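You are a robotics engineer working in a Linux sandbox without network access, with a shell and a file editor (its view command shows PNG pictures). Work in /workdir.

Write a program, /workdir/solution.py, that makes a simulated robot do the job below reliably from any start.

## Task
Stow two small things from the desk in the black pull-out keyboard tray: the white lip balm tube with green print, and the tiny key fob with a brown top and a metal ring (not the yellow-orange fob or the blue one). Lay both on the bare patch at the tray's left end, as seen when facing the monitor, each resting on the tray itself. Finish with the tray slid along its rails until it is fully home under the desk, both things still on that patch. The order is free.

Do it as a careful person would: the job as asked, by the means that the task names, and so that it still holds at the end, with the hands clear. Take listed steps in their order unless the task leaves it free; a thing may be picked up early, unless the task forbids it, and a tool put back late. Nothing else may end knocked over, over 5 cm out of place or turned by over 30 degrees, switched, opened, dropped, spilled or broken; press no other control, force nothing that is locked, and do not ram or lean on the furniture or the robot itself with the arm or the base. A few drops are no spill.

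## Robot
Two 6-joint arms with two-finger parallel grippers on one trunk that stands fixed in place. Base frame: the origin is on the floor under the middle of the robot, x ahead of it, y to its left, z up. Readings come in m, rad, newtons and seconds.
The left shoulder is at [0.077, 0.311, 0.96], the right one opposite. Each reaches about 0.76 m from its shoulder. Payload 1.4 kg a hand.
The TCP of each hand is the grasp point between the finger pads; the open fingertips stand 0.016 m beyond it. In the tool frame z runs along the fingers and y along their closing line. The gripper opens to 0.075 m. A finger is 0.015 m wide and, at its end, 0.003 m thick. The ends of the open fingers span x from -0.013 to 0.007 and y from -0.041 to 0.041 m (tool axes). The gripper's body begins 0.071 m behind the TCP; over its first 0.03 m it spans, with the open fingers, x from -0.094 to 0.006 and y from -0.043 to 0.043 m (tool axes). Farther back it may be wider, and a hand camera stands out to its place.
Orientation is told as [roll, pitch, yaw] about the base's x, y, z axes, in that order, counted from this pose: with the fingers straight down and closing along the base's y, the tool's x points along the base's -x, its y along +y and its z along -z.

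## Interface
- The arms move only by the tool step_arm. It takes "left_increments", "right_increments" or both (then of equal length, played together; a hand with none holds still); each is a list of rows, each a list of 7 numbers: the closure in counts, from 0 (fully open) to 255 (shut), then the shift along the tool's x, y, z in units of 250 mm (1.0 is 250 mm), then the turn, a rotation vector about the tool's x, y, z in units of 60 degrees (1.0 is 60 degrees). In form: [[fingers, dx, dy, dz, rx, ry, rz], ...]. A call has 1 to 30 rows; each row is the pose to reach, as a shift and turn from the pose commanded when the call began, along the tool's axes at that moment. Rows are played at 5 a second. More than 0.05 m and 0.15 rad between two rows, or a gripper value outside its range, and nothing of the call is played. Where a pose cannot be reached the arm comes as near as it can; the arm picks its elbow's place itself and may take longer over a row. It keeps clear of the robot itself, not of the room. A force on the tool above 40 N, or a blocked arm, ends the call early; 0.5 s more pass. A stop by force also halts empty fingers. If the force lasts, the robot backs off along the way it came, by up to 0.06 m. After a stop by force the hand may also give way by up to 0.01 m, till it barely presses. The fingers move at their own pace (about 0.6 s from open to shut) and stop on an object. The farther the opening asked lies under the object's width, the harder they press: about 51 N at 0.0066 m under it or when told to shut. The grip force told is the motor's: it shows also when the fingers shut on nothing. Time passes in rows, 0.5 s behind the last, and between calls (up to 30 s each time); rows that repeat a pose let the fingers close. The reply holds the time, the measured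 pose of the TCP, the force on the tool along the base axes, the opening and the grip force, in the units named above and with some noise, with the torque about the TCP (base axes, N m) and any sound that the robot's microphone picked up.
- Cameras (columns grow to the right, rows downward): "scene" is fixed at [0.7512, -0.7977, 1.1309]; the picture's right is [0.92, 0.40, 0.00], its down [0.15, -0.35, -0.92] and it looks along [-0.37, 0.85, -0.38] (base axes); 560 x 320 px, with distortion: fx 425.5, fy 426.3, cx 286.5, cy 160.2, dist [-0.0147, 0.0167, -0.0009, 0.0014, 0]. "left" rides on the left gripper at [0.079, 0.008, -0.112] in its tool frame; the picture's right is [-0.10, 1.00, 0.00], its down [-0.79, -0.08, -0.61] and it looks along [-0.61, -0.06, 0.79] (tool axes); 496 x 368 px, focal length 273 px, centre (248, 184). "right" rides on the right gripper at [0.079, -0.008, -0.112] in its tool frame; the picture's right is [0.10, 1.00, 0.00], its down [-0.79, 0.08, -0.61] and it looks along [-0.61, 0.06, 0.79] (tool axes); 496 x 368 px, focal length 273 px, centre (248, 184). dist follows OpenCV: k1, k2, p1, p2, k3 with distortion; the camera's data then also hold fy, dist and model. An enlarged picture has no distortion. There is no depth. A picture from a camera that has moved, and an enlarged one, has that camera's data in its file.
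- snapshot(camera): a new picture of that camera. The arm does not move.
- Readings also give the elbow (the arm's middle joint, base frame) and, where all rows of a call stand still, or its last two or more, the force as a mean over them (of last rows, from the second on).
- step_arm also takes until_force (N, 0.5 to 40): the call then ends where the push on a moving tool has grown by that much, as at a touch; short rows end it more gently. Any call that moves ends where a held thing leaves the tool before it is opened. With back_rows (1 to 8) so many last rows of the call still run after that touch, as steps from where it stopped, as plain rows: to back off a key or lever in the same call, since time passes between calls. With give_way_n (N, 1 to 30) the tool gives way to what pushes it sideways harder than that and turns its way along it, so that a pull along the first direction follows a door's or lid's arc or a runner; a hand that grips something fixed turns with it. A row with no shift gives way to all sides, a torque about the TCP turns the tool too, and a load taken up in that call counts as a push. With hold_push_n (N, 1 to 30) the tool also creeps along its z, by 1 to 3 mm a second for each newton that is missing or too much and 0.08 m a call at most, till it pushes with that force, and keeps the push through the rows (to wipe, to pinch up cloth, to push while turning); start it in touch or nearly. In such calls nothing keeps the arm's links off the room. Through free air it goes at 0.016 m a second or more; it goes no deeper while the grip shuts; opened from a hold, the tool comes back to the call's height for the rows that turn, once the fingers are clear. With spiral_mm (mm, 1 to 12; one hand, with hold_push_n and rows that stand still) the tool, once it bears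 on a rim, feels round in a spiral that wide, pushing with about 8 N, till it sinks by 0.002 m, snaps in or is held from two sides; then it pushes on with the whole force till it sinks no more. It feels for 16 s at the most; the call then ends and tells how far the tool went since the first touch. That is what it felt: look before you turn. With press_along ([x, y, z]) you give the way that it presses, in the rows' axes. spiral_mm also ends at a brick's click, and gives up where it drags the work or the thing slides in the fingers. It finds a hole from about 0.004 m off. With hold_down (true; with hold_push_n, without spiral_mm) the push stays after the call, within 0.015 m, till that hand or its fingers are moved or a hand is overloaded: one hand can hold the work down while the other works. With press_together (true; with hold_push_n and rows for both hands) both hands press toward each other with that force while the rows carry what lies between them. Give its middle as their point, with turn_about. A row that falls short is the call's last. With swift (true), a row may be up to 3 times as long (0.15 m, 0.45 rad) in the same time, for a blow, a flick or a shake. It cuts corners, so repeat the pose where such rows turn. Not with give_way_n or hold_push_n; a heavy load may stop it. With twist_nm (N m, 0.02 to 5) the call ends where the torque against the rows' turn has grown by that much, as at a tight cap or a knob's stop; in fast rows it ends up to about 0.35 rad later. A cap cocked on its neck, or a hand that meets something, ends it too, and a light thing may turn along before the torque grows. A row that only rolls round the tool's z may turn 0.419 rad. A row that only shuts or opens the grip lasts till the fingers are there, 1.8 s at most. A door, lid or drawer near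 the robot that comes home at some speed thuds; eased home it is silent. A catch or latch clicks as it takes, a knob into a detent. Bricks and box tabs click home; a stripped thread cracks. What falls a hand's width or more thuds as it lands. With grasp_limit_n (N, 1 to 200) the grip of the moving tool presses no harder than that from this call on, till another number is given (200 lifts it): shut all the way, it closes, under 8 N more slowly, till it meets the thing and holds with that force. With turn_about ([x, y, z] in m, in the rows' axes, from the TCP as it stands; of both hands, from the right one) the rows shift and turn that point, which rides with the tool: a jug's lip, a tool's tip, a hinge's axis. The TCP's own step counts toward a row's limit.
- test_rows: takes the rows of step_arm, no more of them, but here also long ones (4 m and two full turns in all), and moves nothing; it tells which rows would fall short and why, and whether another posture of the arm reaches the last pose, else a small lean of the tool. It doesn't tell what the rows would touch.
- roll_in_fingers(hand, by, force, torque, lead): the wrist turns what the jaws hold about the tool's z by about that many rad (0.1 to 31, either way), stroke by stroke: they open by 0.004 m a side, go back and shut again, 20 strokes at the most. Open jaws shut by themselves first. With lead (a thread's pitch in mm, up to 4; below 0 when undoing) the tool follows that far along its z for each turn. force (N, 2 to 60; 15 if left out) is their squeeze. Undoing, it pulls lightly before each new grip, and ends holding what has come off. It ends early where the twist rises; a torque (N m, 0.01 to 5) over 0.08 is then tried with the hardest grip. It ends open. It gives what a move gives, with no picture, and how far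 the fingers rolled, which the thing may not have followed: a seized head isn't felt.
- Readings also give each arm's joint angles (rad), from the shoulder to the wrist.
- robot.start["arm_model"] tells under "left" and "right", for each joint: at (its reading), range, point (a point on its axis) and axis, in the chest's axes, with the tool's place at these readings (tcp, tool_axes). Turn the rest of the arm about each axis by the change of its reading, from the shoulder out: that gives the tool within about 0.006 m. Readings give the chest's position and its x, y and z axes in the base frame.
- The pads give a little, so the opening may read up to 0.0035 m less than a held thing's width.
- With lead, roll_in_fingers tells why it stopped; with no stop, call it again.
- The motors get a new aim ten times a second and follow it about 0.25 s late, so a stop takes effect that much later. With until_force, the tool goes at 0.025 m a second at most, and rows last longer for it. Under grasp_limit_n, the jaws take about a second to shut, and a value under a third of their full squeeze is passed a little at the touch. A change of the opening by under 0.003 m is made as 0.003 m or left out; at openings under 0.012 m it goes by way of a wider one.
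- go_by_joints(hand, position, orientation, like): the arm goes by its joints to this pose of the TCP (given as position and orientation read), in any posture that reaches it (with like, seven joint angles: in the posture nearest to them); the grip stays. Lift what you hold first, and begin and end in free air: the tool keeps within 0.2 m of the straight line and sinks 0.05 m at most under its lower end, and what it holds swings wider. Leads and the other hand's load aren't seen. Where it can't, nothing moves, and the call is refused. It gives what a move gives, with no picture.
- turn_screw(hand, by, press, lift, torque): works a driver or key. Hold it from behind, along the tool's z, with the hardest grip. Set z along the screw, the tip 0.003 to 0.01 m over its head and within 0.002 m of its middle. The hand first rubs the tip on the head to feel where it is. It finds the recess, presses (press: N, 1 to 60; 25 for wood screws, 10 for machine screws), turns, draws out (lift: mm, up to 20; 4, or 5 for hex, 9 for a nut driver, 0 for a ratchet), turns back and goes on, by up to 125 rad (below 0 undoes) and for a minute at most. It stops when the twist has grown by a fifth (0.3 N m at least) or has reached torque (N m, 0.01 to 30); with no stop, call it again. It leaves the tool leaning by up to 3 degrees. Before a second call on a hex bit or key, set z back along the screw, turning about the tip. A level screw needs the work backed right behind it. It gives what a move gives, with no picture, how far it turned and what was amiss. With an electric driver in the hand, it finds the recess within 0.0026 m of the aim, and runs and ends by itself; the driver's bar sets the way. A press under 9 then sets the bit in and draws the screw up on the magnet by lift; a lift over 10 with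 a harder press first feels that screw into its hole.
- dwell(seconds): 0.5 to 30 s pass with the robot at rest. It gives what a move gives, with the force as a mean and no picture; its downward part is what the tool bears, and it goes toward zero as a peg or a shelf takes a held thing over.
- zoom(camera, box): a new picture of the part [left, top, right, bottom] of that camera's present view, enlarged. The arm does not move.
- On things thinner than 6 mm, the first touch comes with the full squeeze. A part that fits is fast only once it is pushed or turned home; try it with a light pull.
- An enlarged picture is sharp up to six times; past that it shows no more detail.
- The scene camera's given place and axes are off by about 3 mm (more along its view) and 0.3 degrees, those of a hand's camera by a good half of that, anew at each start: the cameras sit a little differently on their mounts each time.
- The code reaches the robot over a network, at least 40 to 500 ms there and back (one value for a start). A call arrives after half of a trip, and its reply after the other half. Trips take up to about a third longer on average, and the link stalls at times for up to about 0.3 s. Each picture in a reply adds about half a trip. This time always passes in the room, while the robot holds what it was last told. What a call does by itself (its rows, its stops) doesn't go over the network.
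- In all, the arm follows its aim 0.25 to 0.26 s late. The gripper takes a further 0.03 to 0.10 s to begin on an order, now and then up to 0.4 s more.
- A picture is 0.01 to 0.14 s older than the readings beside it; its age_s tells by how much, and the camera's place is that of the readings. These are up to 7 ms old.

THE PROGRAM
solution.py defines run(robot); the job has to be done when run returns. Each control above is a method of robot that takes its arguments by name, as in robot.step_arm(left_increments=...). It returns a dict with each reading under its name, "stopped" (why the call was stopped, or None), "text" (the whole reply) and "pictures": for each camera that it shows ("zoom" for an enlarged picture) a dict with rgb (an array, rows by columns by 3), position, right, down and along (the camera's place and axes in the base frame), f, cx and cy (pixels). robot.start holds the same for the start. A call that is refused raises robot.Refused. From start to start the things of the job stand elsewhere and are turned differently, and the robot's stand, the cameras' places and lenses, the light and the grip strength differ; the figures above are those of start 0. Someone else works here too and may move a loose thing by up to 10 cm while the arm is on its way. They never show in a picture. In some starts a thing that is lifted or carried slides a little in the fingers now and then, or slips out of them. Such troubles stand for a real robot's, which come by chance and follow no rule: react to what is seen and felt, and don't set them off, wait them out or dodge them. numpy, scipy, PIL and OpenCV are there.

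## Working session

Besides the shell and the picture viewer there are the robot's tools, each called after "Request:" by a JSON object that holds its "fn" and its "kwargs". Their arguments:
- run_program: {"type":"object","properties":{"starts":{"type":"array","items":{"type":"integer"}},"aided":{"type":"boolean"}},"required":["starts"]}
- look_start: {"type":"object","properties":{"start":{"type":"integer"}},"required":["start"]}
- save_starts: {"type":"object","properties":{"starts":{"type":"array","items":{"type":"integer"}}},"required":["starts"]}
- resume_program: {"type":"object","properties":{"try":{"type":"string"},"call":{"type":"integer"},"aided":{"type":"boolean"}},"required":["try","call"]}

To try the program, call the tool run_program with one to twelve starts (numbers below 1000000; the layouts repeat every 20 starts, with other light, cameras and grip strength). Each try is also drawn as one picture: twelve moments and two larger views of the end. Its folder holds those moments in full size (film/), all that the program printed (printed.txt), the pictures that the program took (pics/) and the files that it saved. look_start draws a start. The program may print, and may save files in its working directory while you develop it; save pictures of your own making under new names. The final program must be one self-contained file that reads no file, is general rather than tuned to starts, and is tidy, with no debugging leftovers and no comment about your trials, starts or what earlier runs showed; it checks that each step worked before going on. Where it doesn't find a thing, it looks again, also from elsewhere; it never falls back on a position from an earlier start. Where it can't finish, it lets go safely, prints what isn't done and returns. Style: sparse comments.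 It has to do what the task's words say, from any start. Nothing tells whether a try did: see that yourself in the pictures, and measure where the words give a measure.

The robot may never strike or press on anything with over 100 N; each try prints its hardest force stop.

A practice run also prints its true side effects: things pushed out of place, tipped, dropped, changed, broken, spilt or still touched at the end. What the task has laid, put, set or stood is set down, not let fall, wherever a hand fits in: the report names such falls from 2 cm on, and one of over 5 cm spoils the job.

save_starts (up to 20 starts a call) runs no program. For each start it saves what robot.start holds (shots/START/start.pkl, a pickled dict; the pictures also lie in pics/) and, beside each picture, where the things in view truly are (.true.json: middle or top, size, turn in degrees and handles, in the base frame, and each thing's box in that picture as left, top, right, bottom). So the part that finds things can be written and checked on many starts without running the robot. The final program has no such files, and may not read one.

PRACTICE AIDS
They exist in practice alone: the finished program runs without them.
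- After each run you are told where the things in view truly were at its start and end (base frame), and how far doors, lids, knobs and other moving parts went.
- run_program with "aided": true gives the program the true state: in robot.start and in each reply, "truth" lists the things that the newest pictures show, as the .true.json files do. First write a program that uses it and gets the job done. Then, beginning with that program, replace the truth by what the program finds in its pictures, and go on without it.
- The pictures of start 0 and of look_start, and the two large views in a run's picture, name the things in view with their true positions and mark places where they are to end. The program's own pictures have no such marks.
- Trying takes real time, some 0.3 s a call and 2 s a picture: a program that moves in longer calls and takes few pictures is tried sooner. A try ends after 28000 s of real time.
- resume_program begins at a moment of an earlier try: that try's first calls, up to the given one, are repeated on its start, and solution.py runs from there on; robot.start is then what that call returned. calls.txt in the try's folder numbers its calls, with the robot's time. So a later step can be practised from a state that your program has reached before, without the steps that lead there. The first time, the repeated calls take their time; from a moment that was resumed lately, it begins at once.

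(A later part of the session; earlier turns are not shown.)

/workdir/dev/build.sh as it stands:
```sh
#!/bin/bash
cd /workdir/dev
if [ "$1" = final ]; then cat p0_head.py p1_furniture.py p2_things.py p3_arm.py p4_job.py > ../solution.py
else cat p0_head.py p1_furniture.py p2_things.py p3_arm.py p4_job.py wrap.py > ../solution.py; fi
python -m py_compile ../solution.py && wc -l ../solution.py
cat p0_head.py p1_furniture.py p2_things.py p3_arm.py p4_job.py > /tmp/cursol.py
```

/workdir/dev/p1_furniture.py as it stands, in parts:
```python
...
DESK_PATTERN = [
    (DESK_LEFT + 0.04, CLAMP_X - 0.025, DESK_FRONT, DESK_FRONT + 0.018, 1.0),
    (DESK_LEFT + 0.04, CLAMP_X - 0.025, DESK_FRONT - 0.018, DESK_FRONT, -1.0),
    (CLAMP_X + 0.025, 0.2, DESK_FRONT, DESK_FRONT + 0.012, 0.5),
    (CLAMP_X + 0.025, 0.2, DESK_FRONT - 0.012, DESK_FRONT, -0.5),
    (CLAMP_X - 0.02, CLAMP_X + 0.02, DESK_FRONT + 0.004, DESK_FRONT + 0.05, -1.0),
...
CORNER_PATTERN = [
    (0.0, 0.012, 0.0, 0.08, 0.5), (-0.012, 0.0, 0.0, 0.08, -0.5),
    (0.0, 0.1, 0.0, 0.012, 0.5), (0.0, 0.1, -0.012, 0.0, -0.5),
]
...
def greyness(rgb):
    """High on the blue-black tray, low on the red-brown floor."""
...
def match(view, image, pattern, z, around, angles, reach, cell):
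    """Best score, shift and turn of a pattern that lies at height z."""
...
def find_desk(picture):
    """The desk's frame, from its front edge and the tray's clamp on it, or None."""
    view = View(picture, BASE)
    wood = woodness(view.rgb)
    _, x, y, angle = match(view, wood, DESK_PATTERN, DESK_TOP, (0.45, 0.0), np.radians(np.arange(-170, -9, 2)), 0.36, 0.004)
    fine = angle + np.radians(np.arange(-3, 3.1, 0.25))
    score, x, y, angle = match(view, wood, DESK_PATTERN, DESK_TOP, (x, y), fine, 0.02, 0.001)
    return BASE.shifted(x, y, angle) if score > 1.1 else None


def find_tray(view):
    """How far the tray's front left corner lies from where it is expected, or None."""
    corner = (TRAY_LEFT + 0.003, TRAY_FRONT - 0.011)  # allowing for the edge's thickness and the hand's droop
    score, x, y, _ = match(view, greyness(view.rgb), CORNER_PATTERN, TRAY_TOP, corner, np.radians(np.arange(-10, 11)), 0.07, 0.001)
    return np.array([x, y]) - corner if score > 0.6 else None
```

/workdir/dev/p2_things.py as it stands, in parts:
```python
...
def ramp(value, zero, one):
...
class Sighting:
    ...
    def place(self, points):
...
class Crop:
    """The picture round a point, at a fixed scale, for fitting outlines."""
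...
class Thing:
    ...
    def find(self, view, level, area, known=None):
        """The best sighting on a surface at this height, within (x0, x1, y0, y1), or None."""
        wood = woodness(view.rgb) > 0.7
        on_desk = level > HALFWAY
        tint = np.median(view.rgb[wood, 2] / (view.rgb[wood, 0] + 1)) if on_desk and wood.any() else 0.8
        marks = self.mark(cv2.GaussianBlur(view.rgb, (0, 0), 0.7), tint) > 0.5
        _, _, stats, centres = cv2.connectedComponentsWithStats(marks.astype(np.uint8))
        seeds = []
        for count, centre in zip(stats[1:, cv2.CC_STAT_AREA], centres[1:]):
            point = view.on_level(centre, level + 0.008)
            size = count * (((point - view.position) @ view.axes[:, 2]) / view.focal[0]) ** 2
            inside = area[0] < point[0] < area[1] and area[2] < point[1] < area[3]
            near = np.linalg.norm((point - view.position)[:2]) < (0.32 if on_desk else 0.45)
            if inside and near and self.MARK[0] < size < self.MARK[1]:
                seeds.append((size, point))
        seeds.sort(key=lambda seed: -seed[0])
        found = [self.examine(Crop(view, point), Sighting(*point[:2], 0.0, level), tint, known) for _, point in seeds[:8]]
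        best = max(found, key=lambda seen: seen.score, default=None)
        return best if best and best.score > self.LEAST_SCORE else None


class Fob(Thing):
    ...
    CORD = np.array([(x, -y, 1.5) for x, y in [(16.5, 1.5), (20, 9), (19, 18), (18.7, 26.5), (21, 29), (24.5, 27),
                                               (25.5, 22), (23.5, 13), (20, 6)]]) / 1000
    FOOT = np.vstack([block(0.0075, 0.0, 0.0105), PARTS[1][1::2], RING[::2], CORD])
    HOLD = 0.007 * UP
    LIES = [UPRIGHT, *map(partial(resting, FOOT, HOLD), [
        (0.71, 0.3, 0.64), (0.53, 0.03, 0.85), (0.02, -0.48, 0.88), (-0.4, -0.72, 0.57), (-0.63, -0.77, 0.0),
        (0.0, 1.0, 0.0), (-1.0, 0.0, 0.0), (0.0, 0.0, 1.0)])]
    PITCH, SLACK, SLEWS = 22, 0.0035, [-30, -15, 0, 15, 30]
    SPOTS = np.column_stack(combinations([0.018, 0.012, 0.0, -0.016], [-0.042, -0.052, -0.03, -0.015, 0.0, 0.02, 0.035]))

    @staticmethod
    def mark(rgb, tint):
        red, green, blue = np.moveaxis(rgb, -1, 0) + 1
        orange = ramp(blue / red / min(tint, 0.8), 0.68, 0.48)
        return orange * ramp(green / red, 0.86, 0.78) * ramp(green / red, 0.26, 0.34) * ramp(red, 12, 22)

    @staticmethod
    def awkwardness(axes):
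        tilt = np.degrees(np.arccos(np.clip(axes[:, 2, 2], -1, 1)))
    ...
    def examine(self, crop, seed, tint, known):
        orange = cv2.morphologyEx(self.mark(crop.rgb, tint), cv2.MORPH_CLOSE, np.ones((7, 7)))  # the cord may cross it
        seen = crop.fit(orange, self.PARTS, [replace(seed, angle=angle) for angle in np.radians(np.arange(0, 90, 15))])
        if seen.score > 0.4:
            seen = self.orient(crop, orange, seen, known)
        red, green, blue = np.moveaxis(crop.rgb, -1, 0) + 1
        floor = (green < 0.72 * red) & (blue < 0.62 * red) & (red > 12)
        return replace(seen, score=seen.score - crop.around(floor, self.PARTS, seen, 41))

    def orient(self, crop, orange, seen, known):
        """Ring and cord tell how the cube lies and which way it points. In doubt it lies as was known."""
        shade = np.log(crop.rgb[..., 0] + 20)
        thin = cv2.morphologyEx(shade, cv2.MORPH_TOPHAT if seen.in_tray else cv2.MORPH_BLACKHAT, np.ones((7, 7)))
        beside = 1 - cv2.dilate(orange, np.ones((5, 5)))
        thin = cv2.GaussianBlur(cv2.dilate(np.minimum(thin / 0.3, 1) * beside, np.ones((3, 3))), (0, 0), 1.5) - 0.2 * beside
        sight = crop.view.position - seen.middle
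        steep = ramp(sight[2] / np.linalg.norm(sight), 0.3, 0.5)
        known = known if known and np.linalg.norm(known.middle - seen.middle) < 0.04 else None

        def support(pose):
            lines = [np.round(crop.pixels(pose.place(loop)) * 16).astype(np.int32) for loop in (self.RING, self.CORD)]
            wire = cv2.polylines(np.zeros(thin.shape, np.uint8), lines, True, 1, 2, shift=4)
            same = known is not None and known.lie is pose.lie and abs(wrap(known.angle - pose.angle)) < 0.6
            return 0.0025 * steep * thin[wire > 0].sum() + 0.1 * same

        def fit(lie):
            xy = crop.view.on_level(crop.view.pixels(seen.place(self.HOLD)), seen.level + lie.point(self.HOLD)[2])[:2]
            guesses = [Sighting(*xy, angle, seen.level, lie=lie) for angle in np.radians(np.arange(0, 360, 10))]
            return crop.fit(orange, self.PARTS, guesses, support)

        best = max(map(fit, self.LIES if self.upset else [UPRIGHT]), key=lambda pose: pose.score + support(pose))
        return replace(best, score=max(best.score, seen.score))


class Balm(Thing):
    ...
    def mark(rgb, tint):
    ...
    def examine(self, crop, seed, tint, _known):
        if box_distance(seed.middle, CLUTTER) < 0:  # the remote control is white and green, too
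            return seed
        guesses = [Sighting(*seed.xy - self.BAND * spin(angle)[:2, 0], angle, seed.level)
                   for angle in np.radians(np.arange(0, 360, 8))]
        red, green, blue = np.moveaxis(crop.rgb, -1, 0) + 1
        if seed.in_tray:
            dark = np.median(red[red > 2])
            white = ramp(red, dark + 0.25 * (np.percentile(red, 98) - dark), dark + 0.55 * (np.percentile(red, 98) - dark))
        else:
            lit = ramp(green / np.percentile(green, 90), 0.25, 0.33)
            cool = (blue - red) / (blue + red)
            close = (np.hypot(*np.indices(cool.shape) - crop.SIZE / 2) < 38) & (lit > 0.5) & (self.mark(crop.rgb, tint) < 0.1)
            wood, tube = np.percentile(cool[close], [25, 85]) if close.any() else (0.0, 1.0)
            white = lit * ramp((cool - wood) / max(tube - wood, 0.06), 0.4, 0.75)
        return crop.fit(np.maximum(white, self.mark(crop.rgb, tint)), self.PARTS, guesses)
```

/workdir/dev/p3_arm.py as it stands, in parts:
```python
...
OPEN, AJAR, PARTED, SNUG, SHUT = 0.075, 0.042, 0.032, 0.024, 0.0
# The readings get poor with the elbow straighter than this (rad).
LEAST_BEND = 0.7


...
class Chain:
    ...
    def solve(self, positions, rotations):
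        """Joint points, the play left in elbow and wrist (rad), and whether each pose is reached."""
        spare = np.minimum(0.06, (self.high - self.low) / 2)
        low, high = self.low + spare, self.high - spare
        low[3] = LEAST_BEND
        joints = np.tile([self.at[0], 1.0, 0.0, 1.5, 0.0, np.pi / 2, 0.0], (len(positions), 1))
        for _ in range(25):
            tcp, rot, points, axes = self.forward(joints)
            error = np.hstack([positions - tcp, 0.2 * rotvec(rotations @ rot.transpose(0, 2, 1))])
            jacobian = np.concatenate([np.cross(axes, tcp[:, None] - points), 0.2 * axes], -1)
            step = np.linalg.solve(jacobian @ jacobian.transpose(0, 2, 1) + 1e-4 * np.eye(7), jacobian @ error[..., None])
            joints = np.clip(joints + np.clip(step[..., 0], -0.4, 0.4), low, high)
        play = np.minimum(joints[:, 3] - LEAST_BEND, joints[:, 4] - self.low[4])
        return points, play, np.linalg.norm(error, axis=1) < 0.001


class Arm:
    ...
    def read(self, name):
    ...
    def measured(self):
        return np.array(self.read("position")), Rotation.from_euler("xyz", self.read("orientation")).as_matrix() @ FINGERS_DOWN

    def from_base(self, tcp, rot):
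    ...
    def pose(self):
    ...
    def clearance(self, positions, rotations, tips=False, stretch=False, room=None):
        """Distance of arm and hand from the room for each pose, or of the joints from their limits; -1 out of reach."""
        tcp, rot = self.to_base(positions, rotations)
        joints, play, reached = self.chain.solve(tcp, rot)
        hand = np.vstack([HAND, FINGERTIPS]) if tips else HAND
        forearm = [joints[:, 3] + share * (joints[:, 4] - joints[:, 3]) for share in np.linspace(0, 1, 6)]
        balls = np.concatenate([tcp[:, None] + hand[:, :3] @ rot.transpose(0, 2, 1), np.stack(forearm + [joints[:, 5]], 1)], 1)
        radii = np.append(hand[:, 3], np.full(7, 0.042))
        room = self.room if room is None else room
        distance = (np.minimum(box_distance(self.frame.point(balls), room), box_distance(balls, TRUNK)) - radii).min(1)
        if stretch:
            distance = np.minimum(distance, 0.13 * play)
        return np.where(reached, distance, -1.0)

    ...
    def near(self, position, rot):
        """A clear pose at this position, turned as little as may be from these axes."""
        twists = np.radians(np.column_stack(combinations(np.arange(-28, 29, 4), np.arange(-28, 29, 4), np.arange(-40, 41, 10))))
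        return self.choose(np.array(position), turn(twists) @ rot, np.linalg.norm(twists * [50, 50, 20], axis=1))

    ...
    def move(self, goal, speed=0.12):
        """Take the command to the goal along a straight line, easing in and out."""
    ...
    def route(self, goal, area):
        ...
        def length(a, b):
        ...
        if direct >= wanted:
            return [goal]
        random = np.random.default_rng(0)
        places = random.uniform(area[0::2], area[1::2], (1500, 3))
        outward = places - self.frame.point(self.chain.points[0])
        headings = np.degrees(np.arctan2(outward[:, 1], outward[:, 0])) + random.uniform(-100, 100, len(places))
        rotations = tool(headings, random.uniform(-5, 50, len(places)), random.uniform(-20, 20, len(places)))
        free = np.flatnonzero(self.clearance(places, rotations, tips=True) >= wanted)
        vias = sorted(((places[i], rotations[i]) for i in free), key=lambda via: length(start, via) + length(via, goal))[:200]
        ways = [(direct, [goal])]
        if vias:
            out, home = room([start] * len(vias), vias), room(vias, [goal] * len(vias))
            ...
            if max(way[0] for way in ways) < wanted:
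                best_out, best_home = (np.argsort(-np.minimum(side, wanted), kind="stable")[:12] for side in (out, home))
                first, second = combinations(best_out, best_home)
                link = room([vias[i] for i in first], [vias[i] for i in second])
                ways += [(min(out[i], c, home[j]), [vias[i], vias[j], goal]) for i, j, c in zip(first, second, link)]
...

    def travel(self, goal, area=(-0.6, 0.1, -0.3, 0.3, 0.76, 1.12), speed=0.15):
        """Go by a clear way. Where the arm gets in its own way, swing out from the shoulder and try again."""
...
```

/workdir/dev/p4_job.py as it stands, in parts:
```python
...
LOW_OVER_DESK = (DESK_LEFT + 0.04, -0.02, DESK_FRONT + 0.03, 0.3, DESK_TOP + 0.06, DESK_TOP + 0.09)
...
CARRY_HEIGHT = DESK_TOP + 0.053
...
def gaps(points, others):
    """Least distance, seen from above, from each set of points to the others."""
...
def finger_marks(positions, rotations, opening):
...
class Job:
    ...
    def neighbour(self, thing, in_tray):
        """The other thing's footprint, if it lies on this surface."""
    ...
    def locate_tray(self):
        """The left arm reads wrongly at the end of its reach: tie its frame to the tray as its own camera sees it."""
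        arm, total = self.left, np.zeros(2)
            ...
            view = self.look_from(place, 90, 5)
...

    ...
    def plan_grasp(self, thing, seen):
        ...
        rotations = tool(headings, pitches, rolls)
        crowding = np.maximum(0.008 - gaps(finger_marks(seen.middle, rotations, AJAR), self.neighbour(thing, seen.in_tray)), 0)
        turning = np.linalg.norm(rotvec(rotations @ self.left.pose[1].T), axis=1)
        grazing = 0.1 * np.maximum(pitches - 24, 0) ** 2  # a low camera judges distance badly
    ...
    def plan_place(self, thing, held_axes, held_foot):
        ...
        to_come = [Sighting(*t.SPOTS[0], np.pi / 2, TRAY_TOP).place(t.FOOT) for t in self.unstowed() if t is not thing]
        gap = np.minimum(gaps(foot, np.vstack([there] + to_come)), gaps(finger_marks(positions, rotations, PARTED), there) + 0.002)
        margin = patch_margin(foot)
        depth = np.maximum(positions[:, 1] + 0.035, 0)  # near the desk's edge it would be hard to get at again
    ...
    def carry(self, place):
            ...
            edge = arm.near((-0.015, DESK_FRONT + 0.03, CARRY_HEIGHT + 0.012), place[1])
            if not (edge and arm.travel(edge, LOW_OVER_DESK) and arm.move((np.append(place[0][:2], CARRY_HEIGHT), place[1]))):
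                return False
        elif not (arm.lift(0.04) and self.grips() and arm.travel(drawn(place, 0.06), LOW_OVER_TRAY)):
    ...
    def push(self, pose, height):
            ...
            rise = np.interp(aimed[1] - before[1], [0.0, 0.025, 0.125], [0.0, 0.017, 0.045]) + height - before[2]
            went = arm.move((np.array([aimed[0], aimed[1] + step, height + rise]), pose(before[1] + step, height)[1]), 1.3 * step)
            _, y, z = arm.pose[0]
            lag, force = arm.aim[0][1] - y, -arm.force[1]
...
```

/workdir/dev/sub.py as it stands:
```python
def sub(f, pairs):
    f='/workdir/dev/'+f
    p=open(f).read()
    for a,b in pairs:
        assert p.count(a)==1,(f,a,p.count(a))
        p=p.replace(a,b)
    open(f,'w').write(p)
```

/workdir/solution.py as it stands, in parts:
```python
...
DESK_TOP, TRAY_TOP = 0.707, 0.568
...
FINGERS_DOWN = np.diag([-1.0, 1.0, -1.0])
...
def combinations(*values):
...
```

```bash
cd /workdir/dev; mkdir -p bak2; cp p[0-4]_*.py bak2/; cat > /tmp/e.py <<'E'
from sub import sub
sub('p1_furniture.py',[
('''    _, x, y, angle = match(view, wood, DESK_PATTERN, DESK_TOP, (0.45, 0.0), np.radians(np.arange(-170, -9, 2)), 0.36, 0.004)
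''','''    coarse = np.radians(np.arange(-170, -9, 2))
    _, x, y, angle = match(view, wood, DESK_PATTERN, DESK_TOP, (0.45, 0.0), coarse, 0.36, 0.004)
'''),
('''    score, x, y, _ = match(view, greyness(view.rgb), CORNER_PATTERN, TRAY_TOP, corner, np.radians(np.arange(-10, 11)), 0.07, 0.001)
''','''    angles = np.radians(np.arange(-10, 11))
    score, x, y, _ = match(view, greyness(view.rgb), CORNER_PATTERN, TRAY_TOP, corner, angles, 0.07, 0.001)
'''),
])
sub('p2_things.py',[
('''        found = [self.examine(Crop(view, point), Sighting(*point[:2], 0.0, level), tint, known) for _, point in seeds[:8]]
''','''        found = [self.examine(Crop(view, point), Sighting(*point[:2], 0.0, level), tint, known)
                 for _, point in seeds[:8]]
'''),
('''    SPOTS = np.column_stack(combinations([0.018, 0.012, 0.0, -0.016], [-0.042, -0.052, -0.03, -0.015, 0.0, 0.02, 0.035]))
''','''    SPOTS = np.column_stack(combinations([0.018, 0.012, 0.0, -0.016],
                                         [-0.042, -0.052, -0.03, -0.015, 0.0, 0.02, 0.035]))
'''),
('''        thin = cv2.GaussianBlur(cv2.dilate(np.minimum(thin / 0.3, 1) * beside, np.ones((3, 3))), (0, 0), 1.5) - 0.2 * beside
''','''        thin = cv2.dilate(np.minimum(thin / 0.3, 1) * beside, np.ones((3, 3)))
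        thin = cv2.GaussianBlur(thin, (0, 0), 1.5) - 0.2 * beside
'''),
('''        red, green, blue = np.moveaxis(crop.rgb, -1, 0) + 1
        if seed.in_tray:
            dark = np.median(red[red > 2])
            white = ramp(red, dark + 0.25 * (np.percentile(red, 98) - dark), dark + 0.55 * (np.percentile(red, 98) - dark))
''','''        red, green, blue = np.moveaxis(crop.rgb, -1, 0) + 1
        band = self.mark(crop.rgb, tint)
        if seed.in_tray:
            dark, bright = np.median(red[red > 2]), np.percentile(red, 98)
            white = ramp(red, dark + 0.25 * (bright - dark), dark + 0.55 * (bright - dark))
'''),
('(lit > 0.5) & (self.mark(crop.rgb, tint) < 0.1)','(lit > 0.5) & (band < 0.1)'),
('np.maximum(white, self.mark(crop.rgb, tint))','np.maximum(white, band)'),
])
sub('p3_arm.py',[
('''# The readings get poor with the elbow straighter than this (rad).
LEAST_BEND = 0.7
''','''LEAST_BEND = 0.7  # of the elbow (rad)
'''),
('''            step = np.linalg.solve(jacobian @ jacobian.transpose(0, 2, 1) + 1e-4 * np.eye(7), jacobian @ error[..., None])
''','''            damped = jacobian @ jacobian.transpose(0, 2, 1) + 1e-4 * np.eye(7)
            step = np.linalg.solve(damped, jacobian @ error[..., None])
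'''),
('''        return np.array(self.read("position")), Rotation.from_euler("xyz", self.read("orientation")).as_matrix() @ FINGERS_DOWN
''','''        rot = Rotation.from_euler("xyz", self.read("orientation")).as_matrix() @ FINGERS_DOWN
        return np.array(self.read("position")), rot
'''),
('''        balls = np.concatenate([tcp[:, None] + hand[:, :3] @ rot.transpose(0, 2, 1), np.stack(forearm + [joints[:, 5]], 1)], 1)
''','''        balls = np.concatenate([tcp[:, None] + hand[:, :3] @ rot.transpose(0, 2, 1),
                                np.stack(forearm + [joints[:, 5]], 1)], 1)
'''),
('''        twists = np.radians(np.column_stack(combinations(np.arange(-28, 29, 4), np.arange(-28, 29, 4), np.arange(-40, 41, 10))))
''','''        leans = np.arange(-28, 29, 4)
        twists = np.radians(np.column_stack(combinations(leans, leans, np.arange(-40, 41, 10))))
'''),
('''        vias = sorted(((places[i], rotations[i]) for i in free), key=lambda via: length(start, via) + length(via, goal))[:200]
''','''        vias = [(places[i], rotations[i]) for i in free]
        vias = sorted(vias, key=lambda via: length(start, via) + length(via, goal))[:200]
'''),
('''                best_out, best_home = (np.argsort(-np.minimum(side, wanted), kind="stable")[:12] for side in (out, home))
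                first, second = combinations(best_out, best_home)
''','''                roomiest = [np.argsort(-np.minimum(side, wanted), kind="stable")[:12] for side in (out, home)]
                first, second = combinations(*roomiest)
'''),
])
sub('p4_job.py',[
('''        """The left arm reads wrongly at the end of its reach: tie its frame to the tray as its own camera sees it."""''',
 '''        """Tie the left arm's frame to the tray as its own camera sees it."""'''),
('''        crowding = np.maximum(0.008 - gaps(finger_marks(seen.middle, rotations, AJAR), self.neighbour(thing, seen.in_tray)), 0)
''','''        fingers = finger_marks(seen.middle, rotations, AJAR)
        crowding = np.maximum(0.008 - gaps(fingers, self.neighbour(thing, seen.in_tray)), 0)
'''),
('''        gap = np.minimum(gaps(foot, np.vstack([there] + to_come)), gaps(finger_marks(positions, rotations, PARTED), there) + 0.002)
''','''        fingers = finger_marks(positions, rotations, PARTED)
        gap = np.minimum(gaps(foot, np.vstack([there] + to_come)), gaps(fingers, there) + 0.002)
'''),
('''            if not (edge and arm.travel(edge, LOW_OVER_DESK) and arm.move((np.append(place[0][:2], CARRY_HEIGHT), place[1]))):
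''','''            above = np.append(place[0][:2], CARRY_HEIGHT), place[1]
            if not (edge and arm.travel(edge, LOW_OVER_DESK) and arm.move(above)):
'''),
('''            went = arm.move((np.array([aimed[0], aimed[1] + step, height + rise]), pose(before[1] + step, height)[1]), 1.3 * step)
''','''            goal = np.array([aimed[0], aimed[1] + step, height + rise]), pose(before[1] + step, height)[1]
            went = arm.move(goal, 1.3 * step)
'''),
])
E
PYTHONPATH=. python /tmp/e.py; ./build.sh final; awk 'length>120' ../solution.py | wc -l; grep -n 'open(\|pickle\|truth\|print(' ../solution.py; cd ..; python dev/plans.py 0 2 9 > /tmp/p3.txt 2>&1; diff <(sed 's/ [0-9.]*s *|/|/g' /tmp/p3.txt) <(sed -n '1p;3p;10p' /tmp/plans_new.txt | sed 's/ [0-9.]*s *|/|/g') && echo same plans; grep -n '  # \|^#' solution.py | cut -c1-150
```

```text
1137 ../solution.py
0
1132:        print("Done: the key fob and the lip balm lie on the patch, and the tray is home.")
1135:        print(f"Not done ({trouble}): {', '.join(undone)}.")
same plans
15:# The furniture, in the desk's frame (m).
104:# ---------------------------------------------------------------- finding the furniture
106:# Patterns: (x0, x1, y0, y1, weight) boxes that are high or low in a colour measure.
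168:    corner = (TRAY_LEFT + 0.003, TRAY_FRONT - 0.011)  # allowing for the edge's thickness and the hand's droop
174:# ---------------------------------------------------------------- finding the things
272:    upset = False  # it may have been dropped or knocked over
325:        orange = cv2.morphologyEx(self.mark(crop.rgb, tint), cv2.MORPH_CLOSE, np.ones((7, 7)))  # the cord may cross it
381:        if box_distance(seed.middle, CLUTTER) < 0:  # the remote control is white and green, too
399:# ---------------------------------------------------------------- reach and clearance
401:# Boxes to keep clear of: (x0, x1, y0, y1, z0, z1).
414:    (-0.145, 0.0, 0.275, 0.365, DESK_TOP, 0.724),  # remote control
415:    (-0.44, -0.305, 0.34, 0.545, DESK_TOP, 0.745),  # microphone, with a margin: foot, pole, boom
418:    (-0.215, -0.06, 0.475, 0.7, DESK_TOP, 0.97),  # speaker
420:# The robot's own plate, column and shoulders, in the base frame.
423:# Balls (x, y, z, radius) round the hand without its fingertips, in the tool's frame.
430:# Poses are those of this point between the pads, in the tool's frame. It rests this high when the tips touch.
434:LEAST_BEND = 0.7  # of the elbow (rad)
618:            twist = goal[1] @ rot.T if step < 2 else np.eye(3)  # a wrist at its stop isn't forced
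717:# ---------------------------------------------------------------- the job
756:        self.lost = {}  # where a thing was last known to be
757:        self.laid = []  # the things that were set down in the tray, in order
761:        self.home, self.doubt = TRAY_FRONT + TRAY_TRAVEL - 0.005, 0.035  # where the pushing fingers should end
762:        self.drags = [0.0]  # the forces at which the tray has slid
793:            return patch_margin(foot) > -0.006 and not crowded  # about what a sighting may be off by
803:    # ------------------------------------------------------------ looking
894:    # ------------------------------------------------------------ picking up
903:        grazing = 0.1 * np.maximum(pitches - 24, 0) ** 2  # a low camera judges distance badly
939:            if not found:  # too dark under the hand, or gone: the grip will tell
963:        if abs(arm.pose[1][2, 1]) > 0.15:  # a tilted hand gets lower once its fingers are nearly shut
967:        axes = spin(seen.angle + wrap(bearing(rot) - seen.angle, np.pi / 2))  # the jaws turn it square
974:    # ------------------------------------------------------------ setting down
981:        dip = -PINCH_HEIGHT - foot[..., 2].min(1)  # what hangs lower than the fingertips would touch first
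990:        depth = np.maximum(positions[:, 1] + 0.035, 0)  # near the desk's edge it would be hard to get at again
1046:    # ------------------------------------------------------------ the tray
1079:            # The soft arm gives way downward under the push: aim higher by a share of its lag.
1088:                touching, height = True, z - 0.003  # bearing down a little, the fingers push lengthwise, like a strut
```

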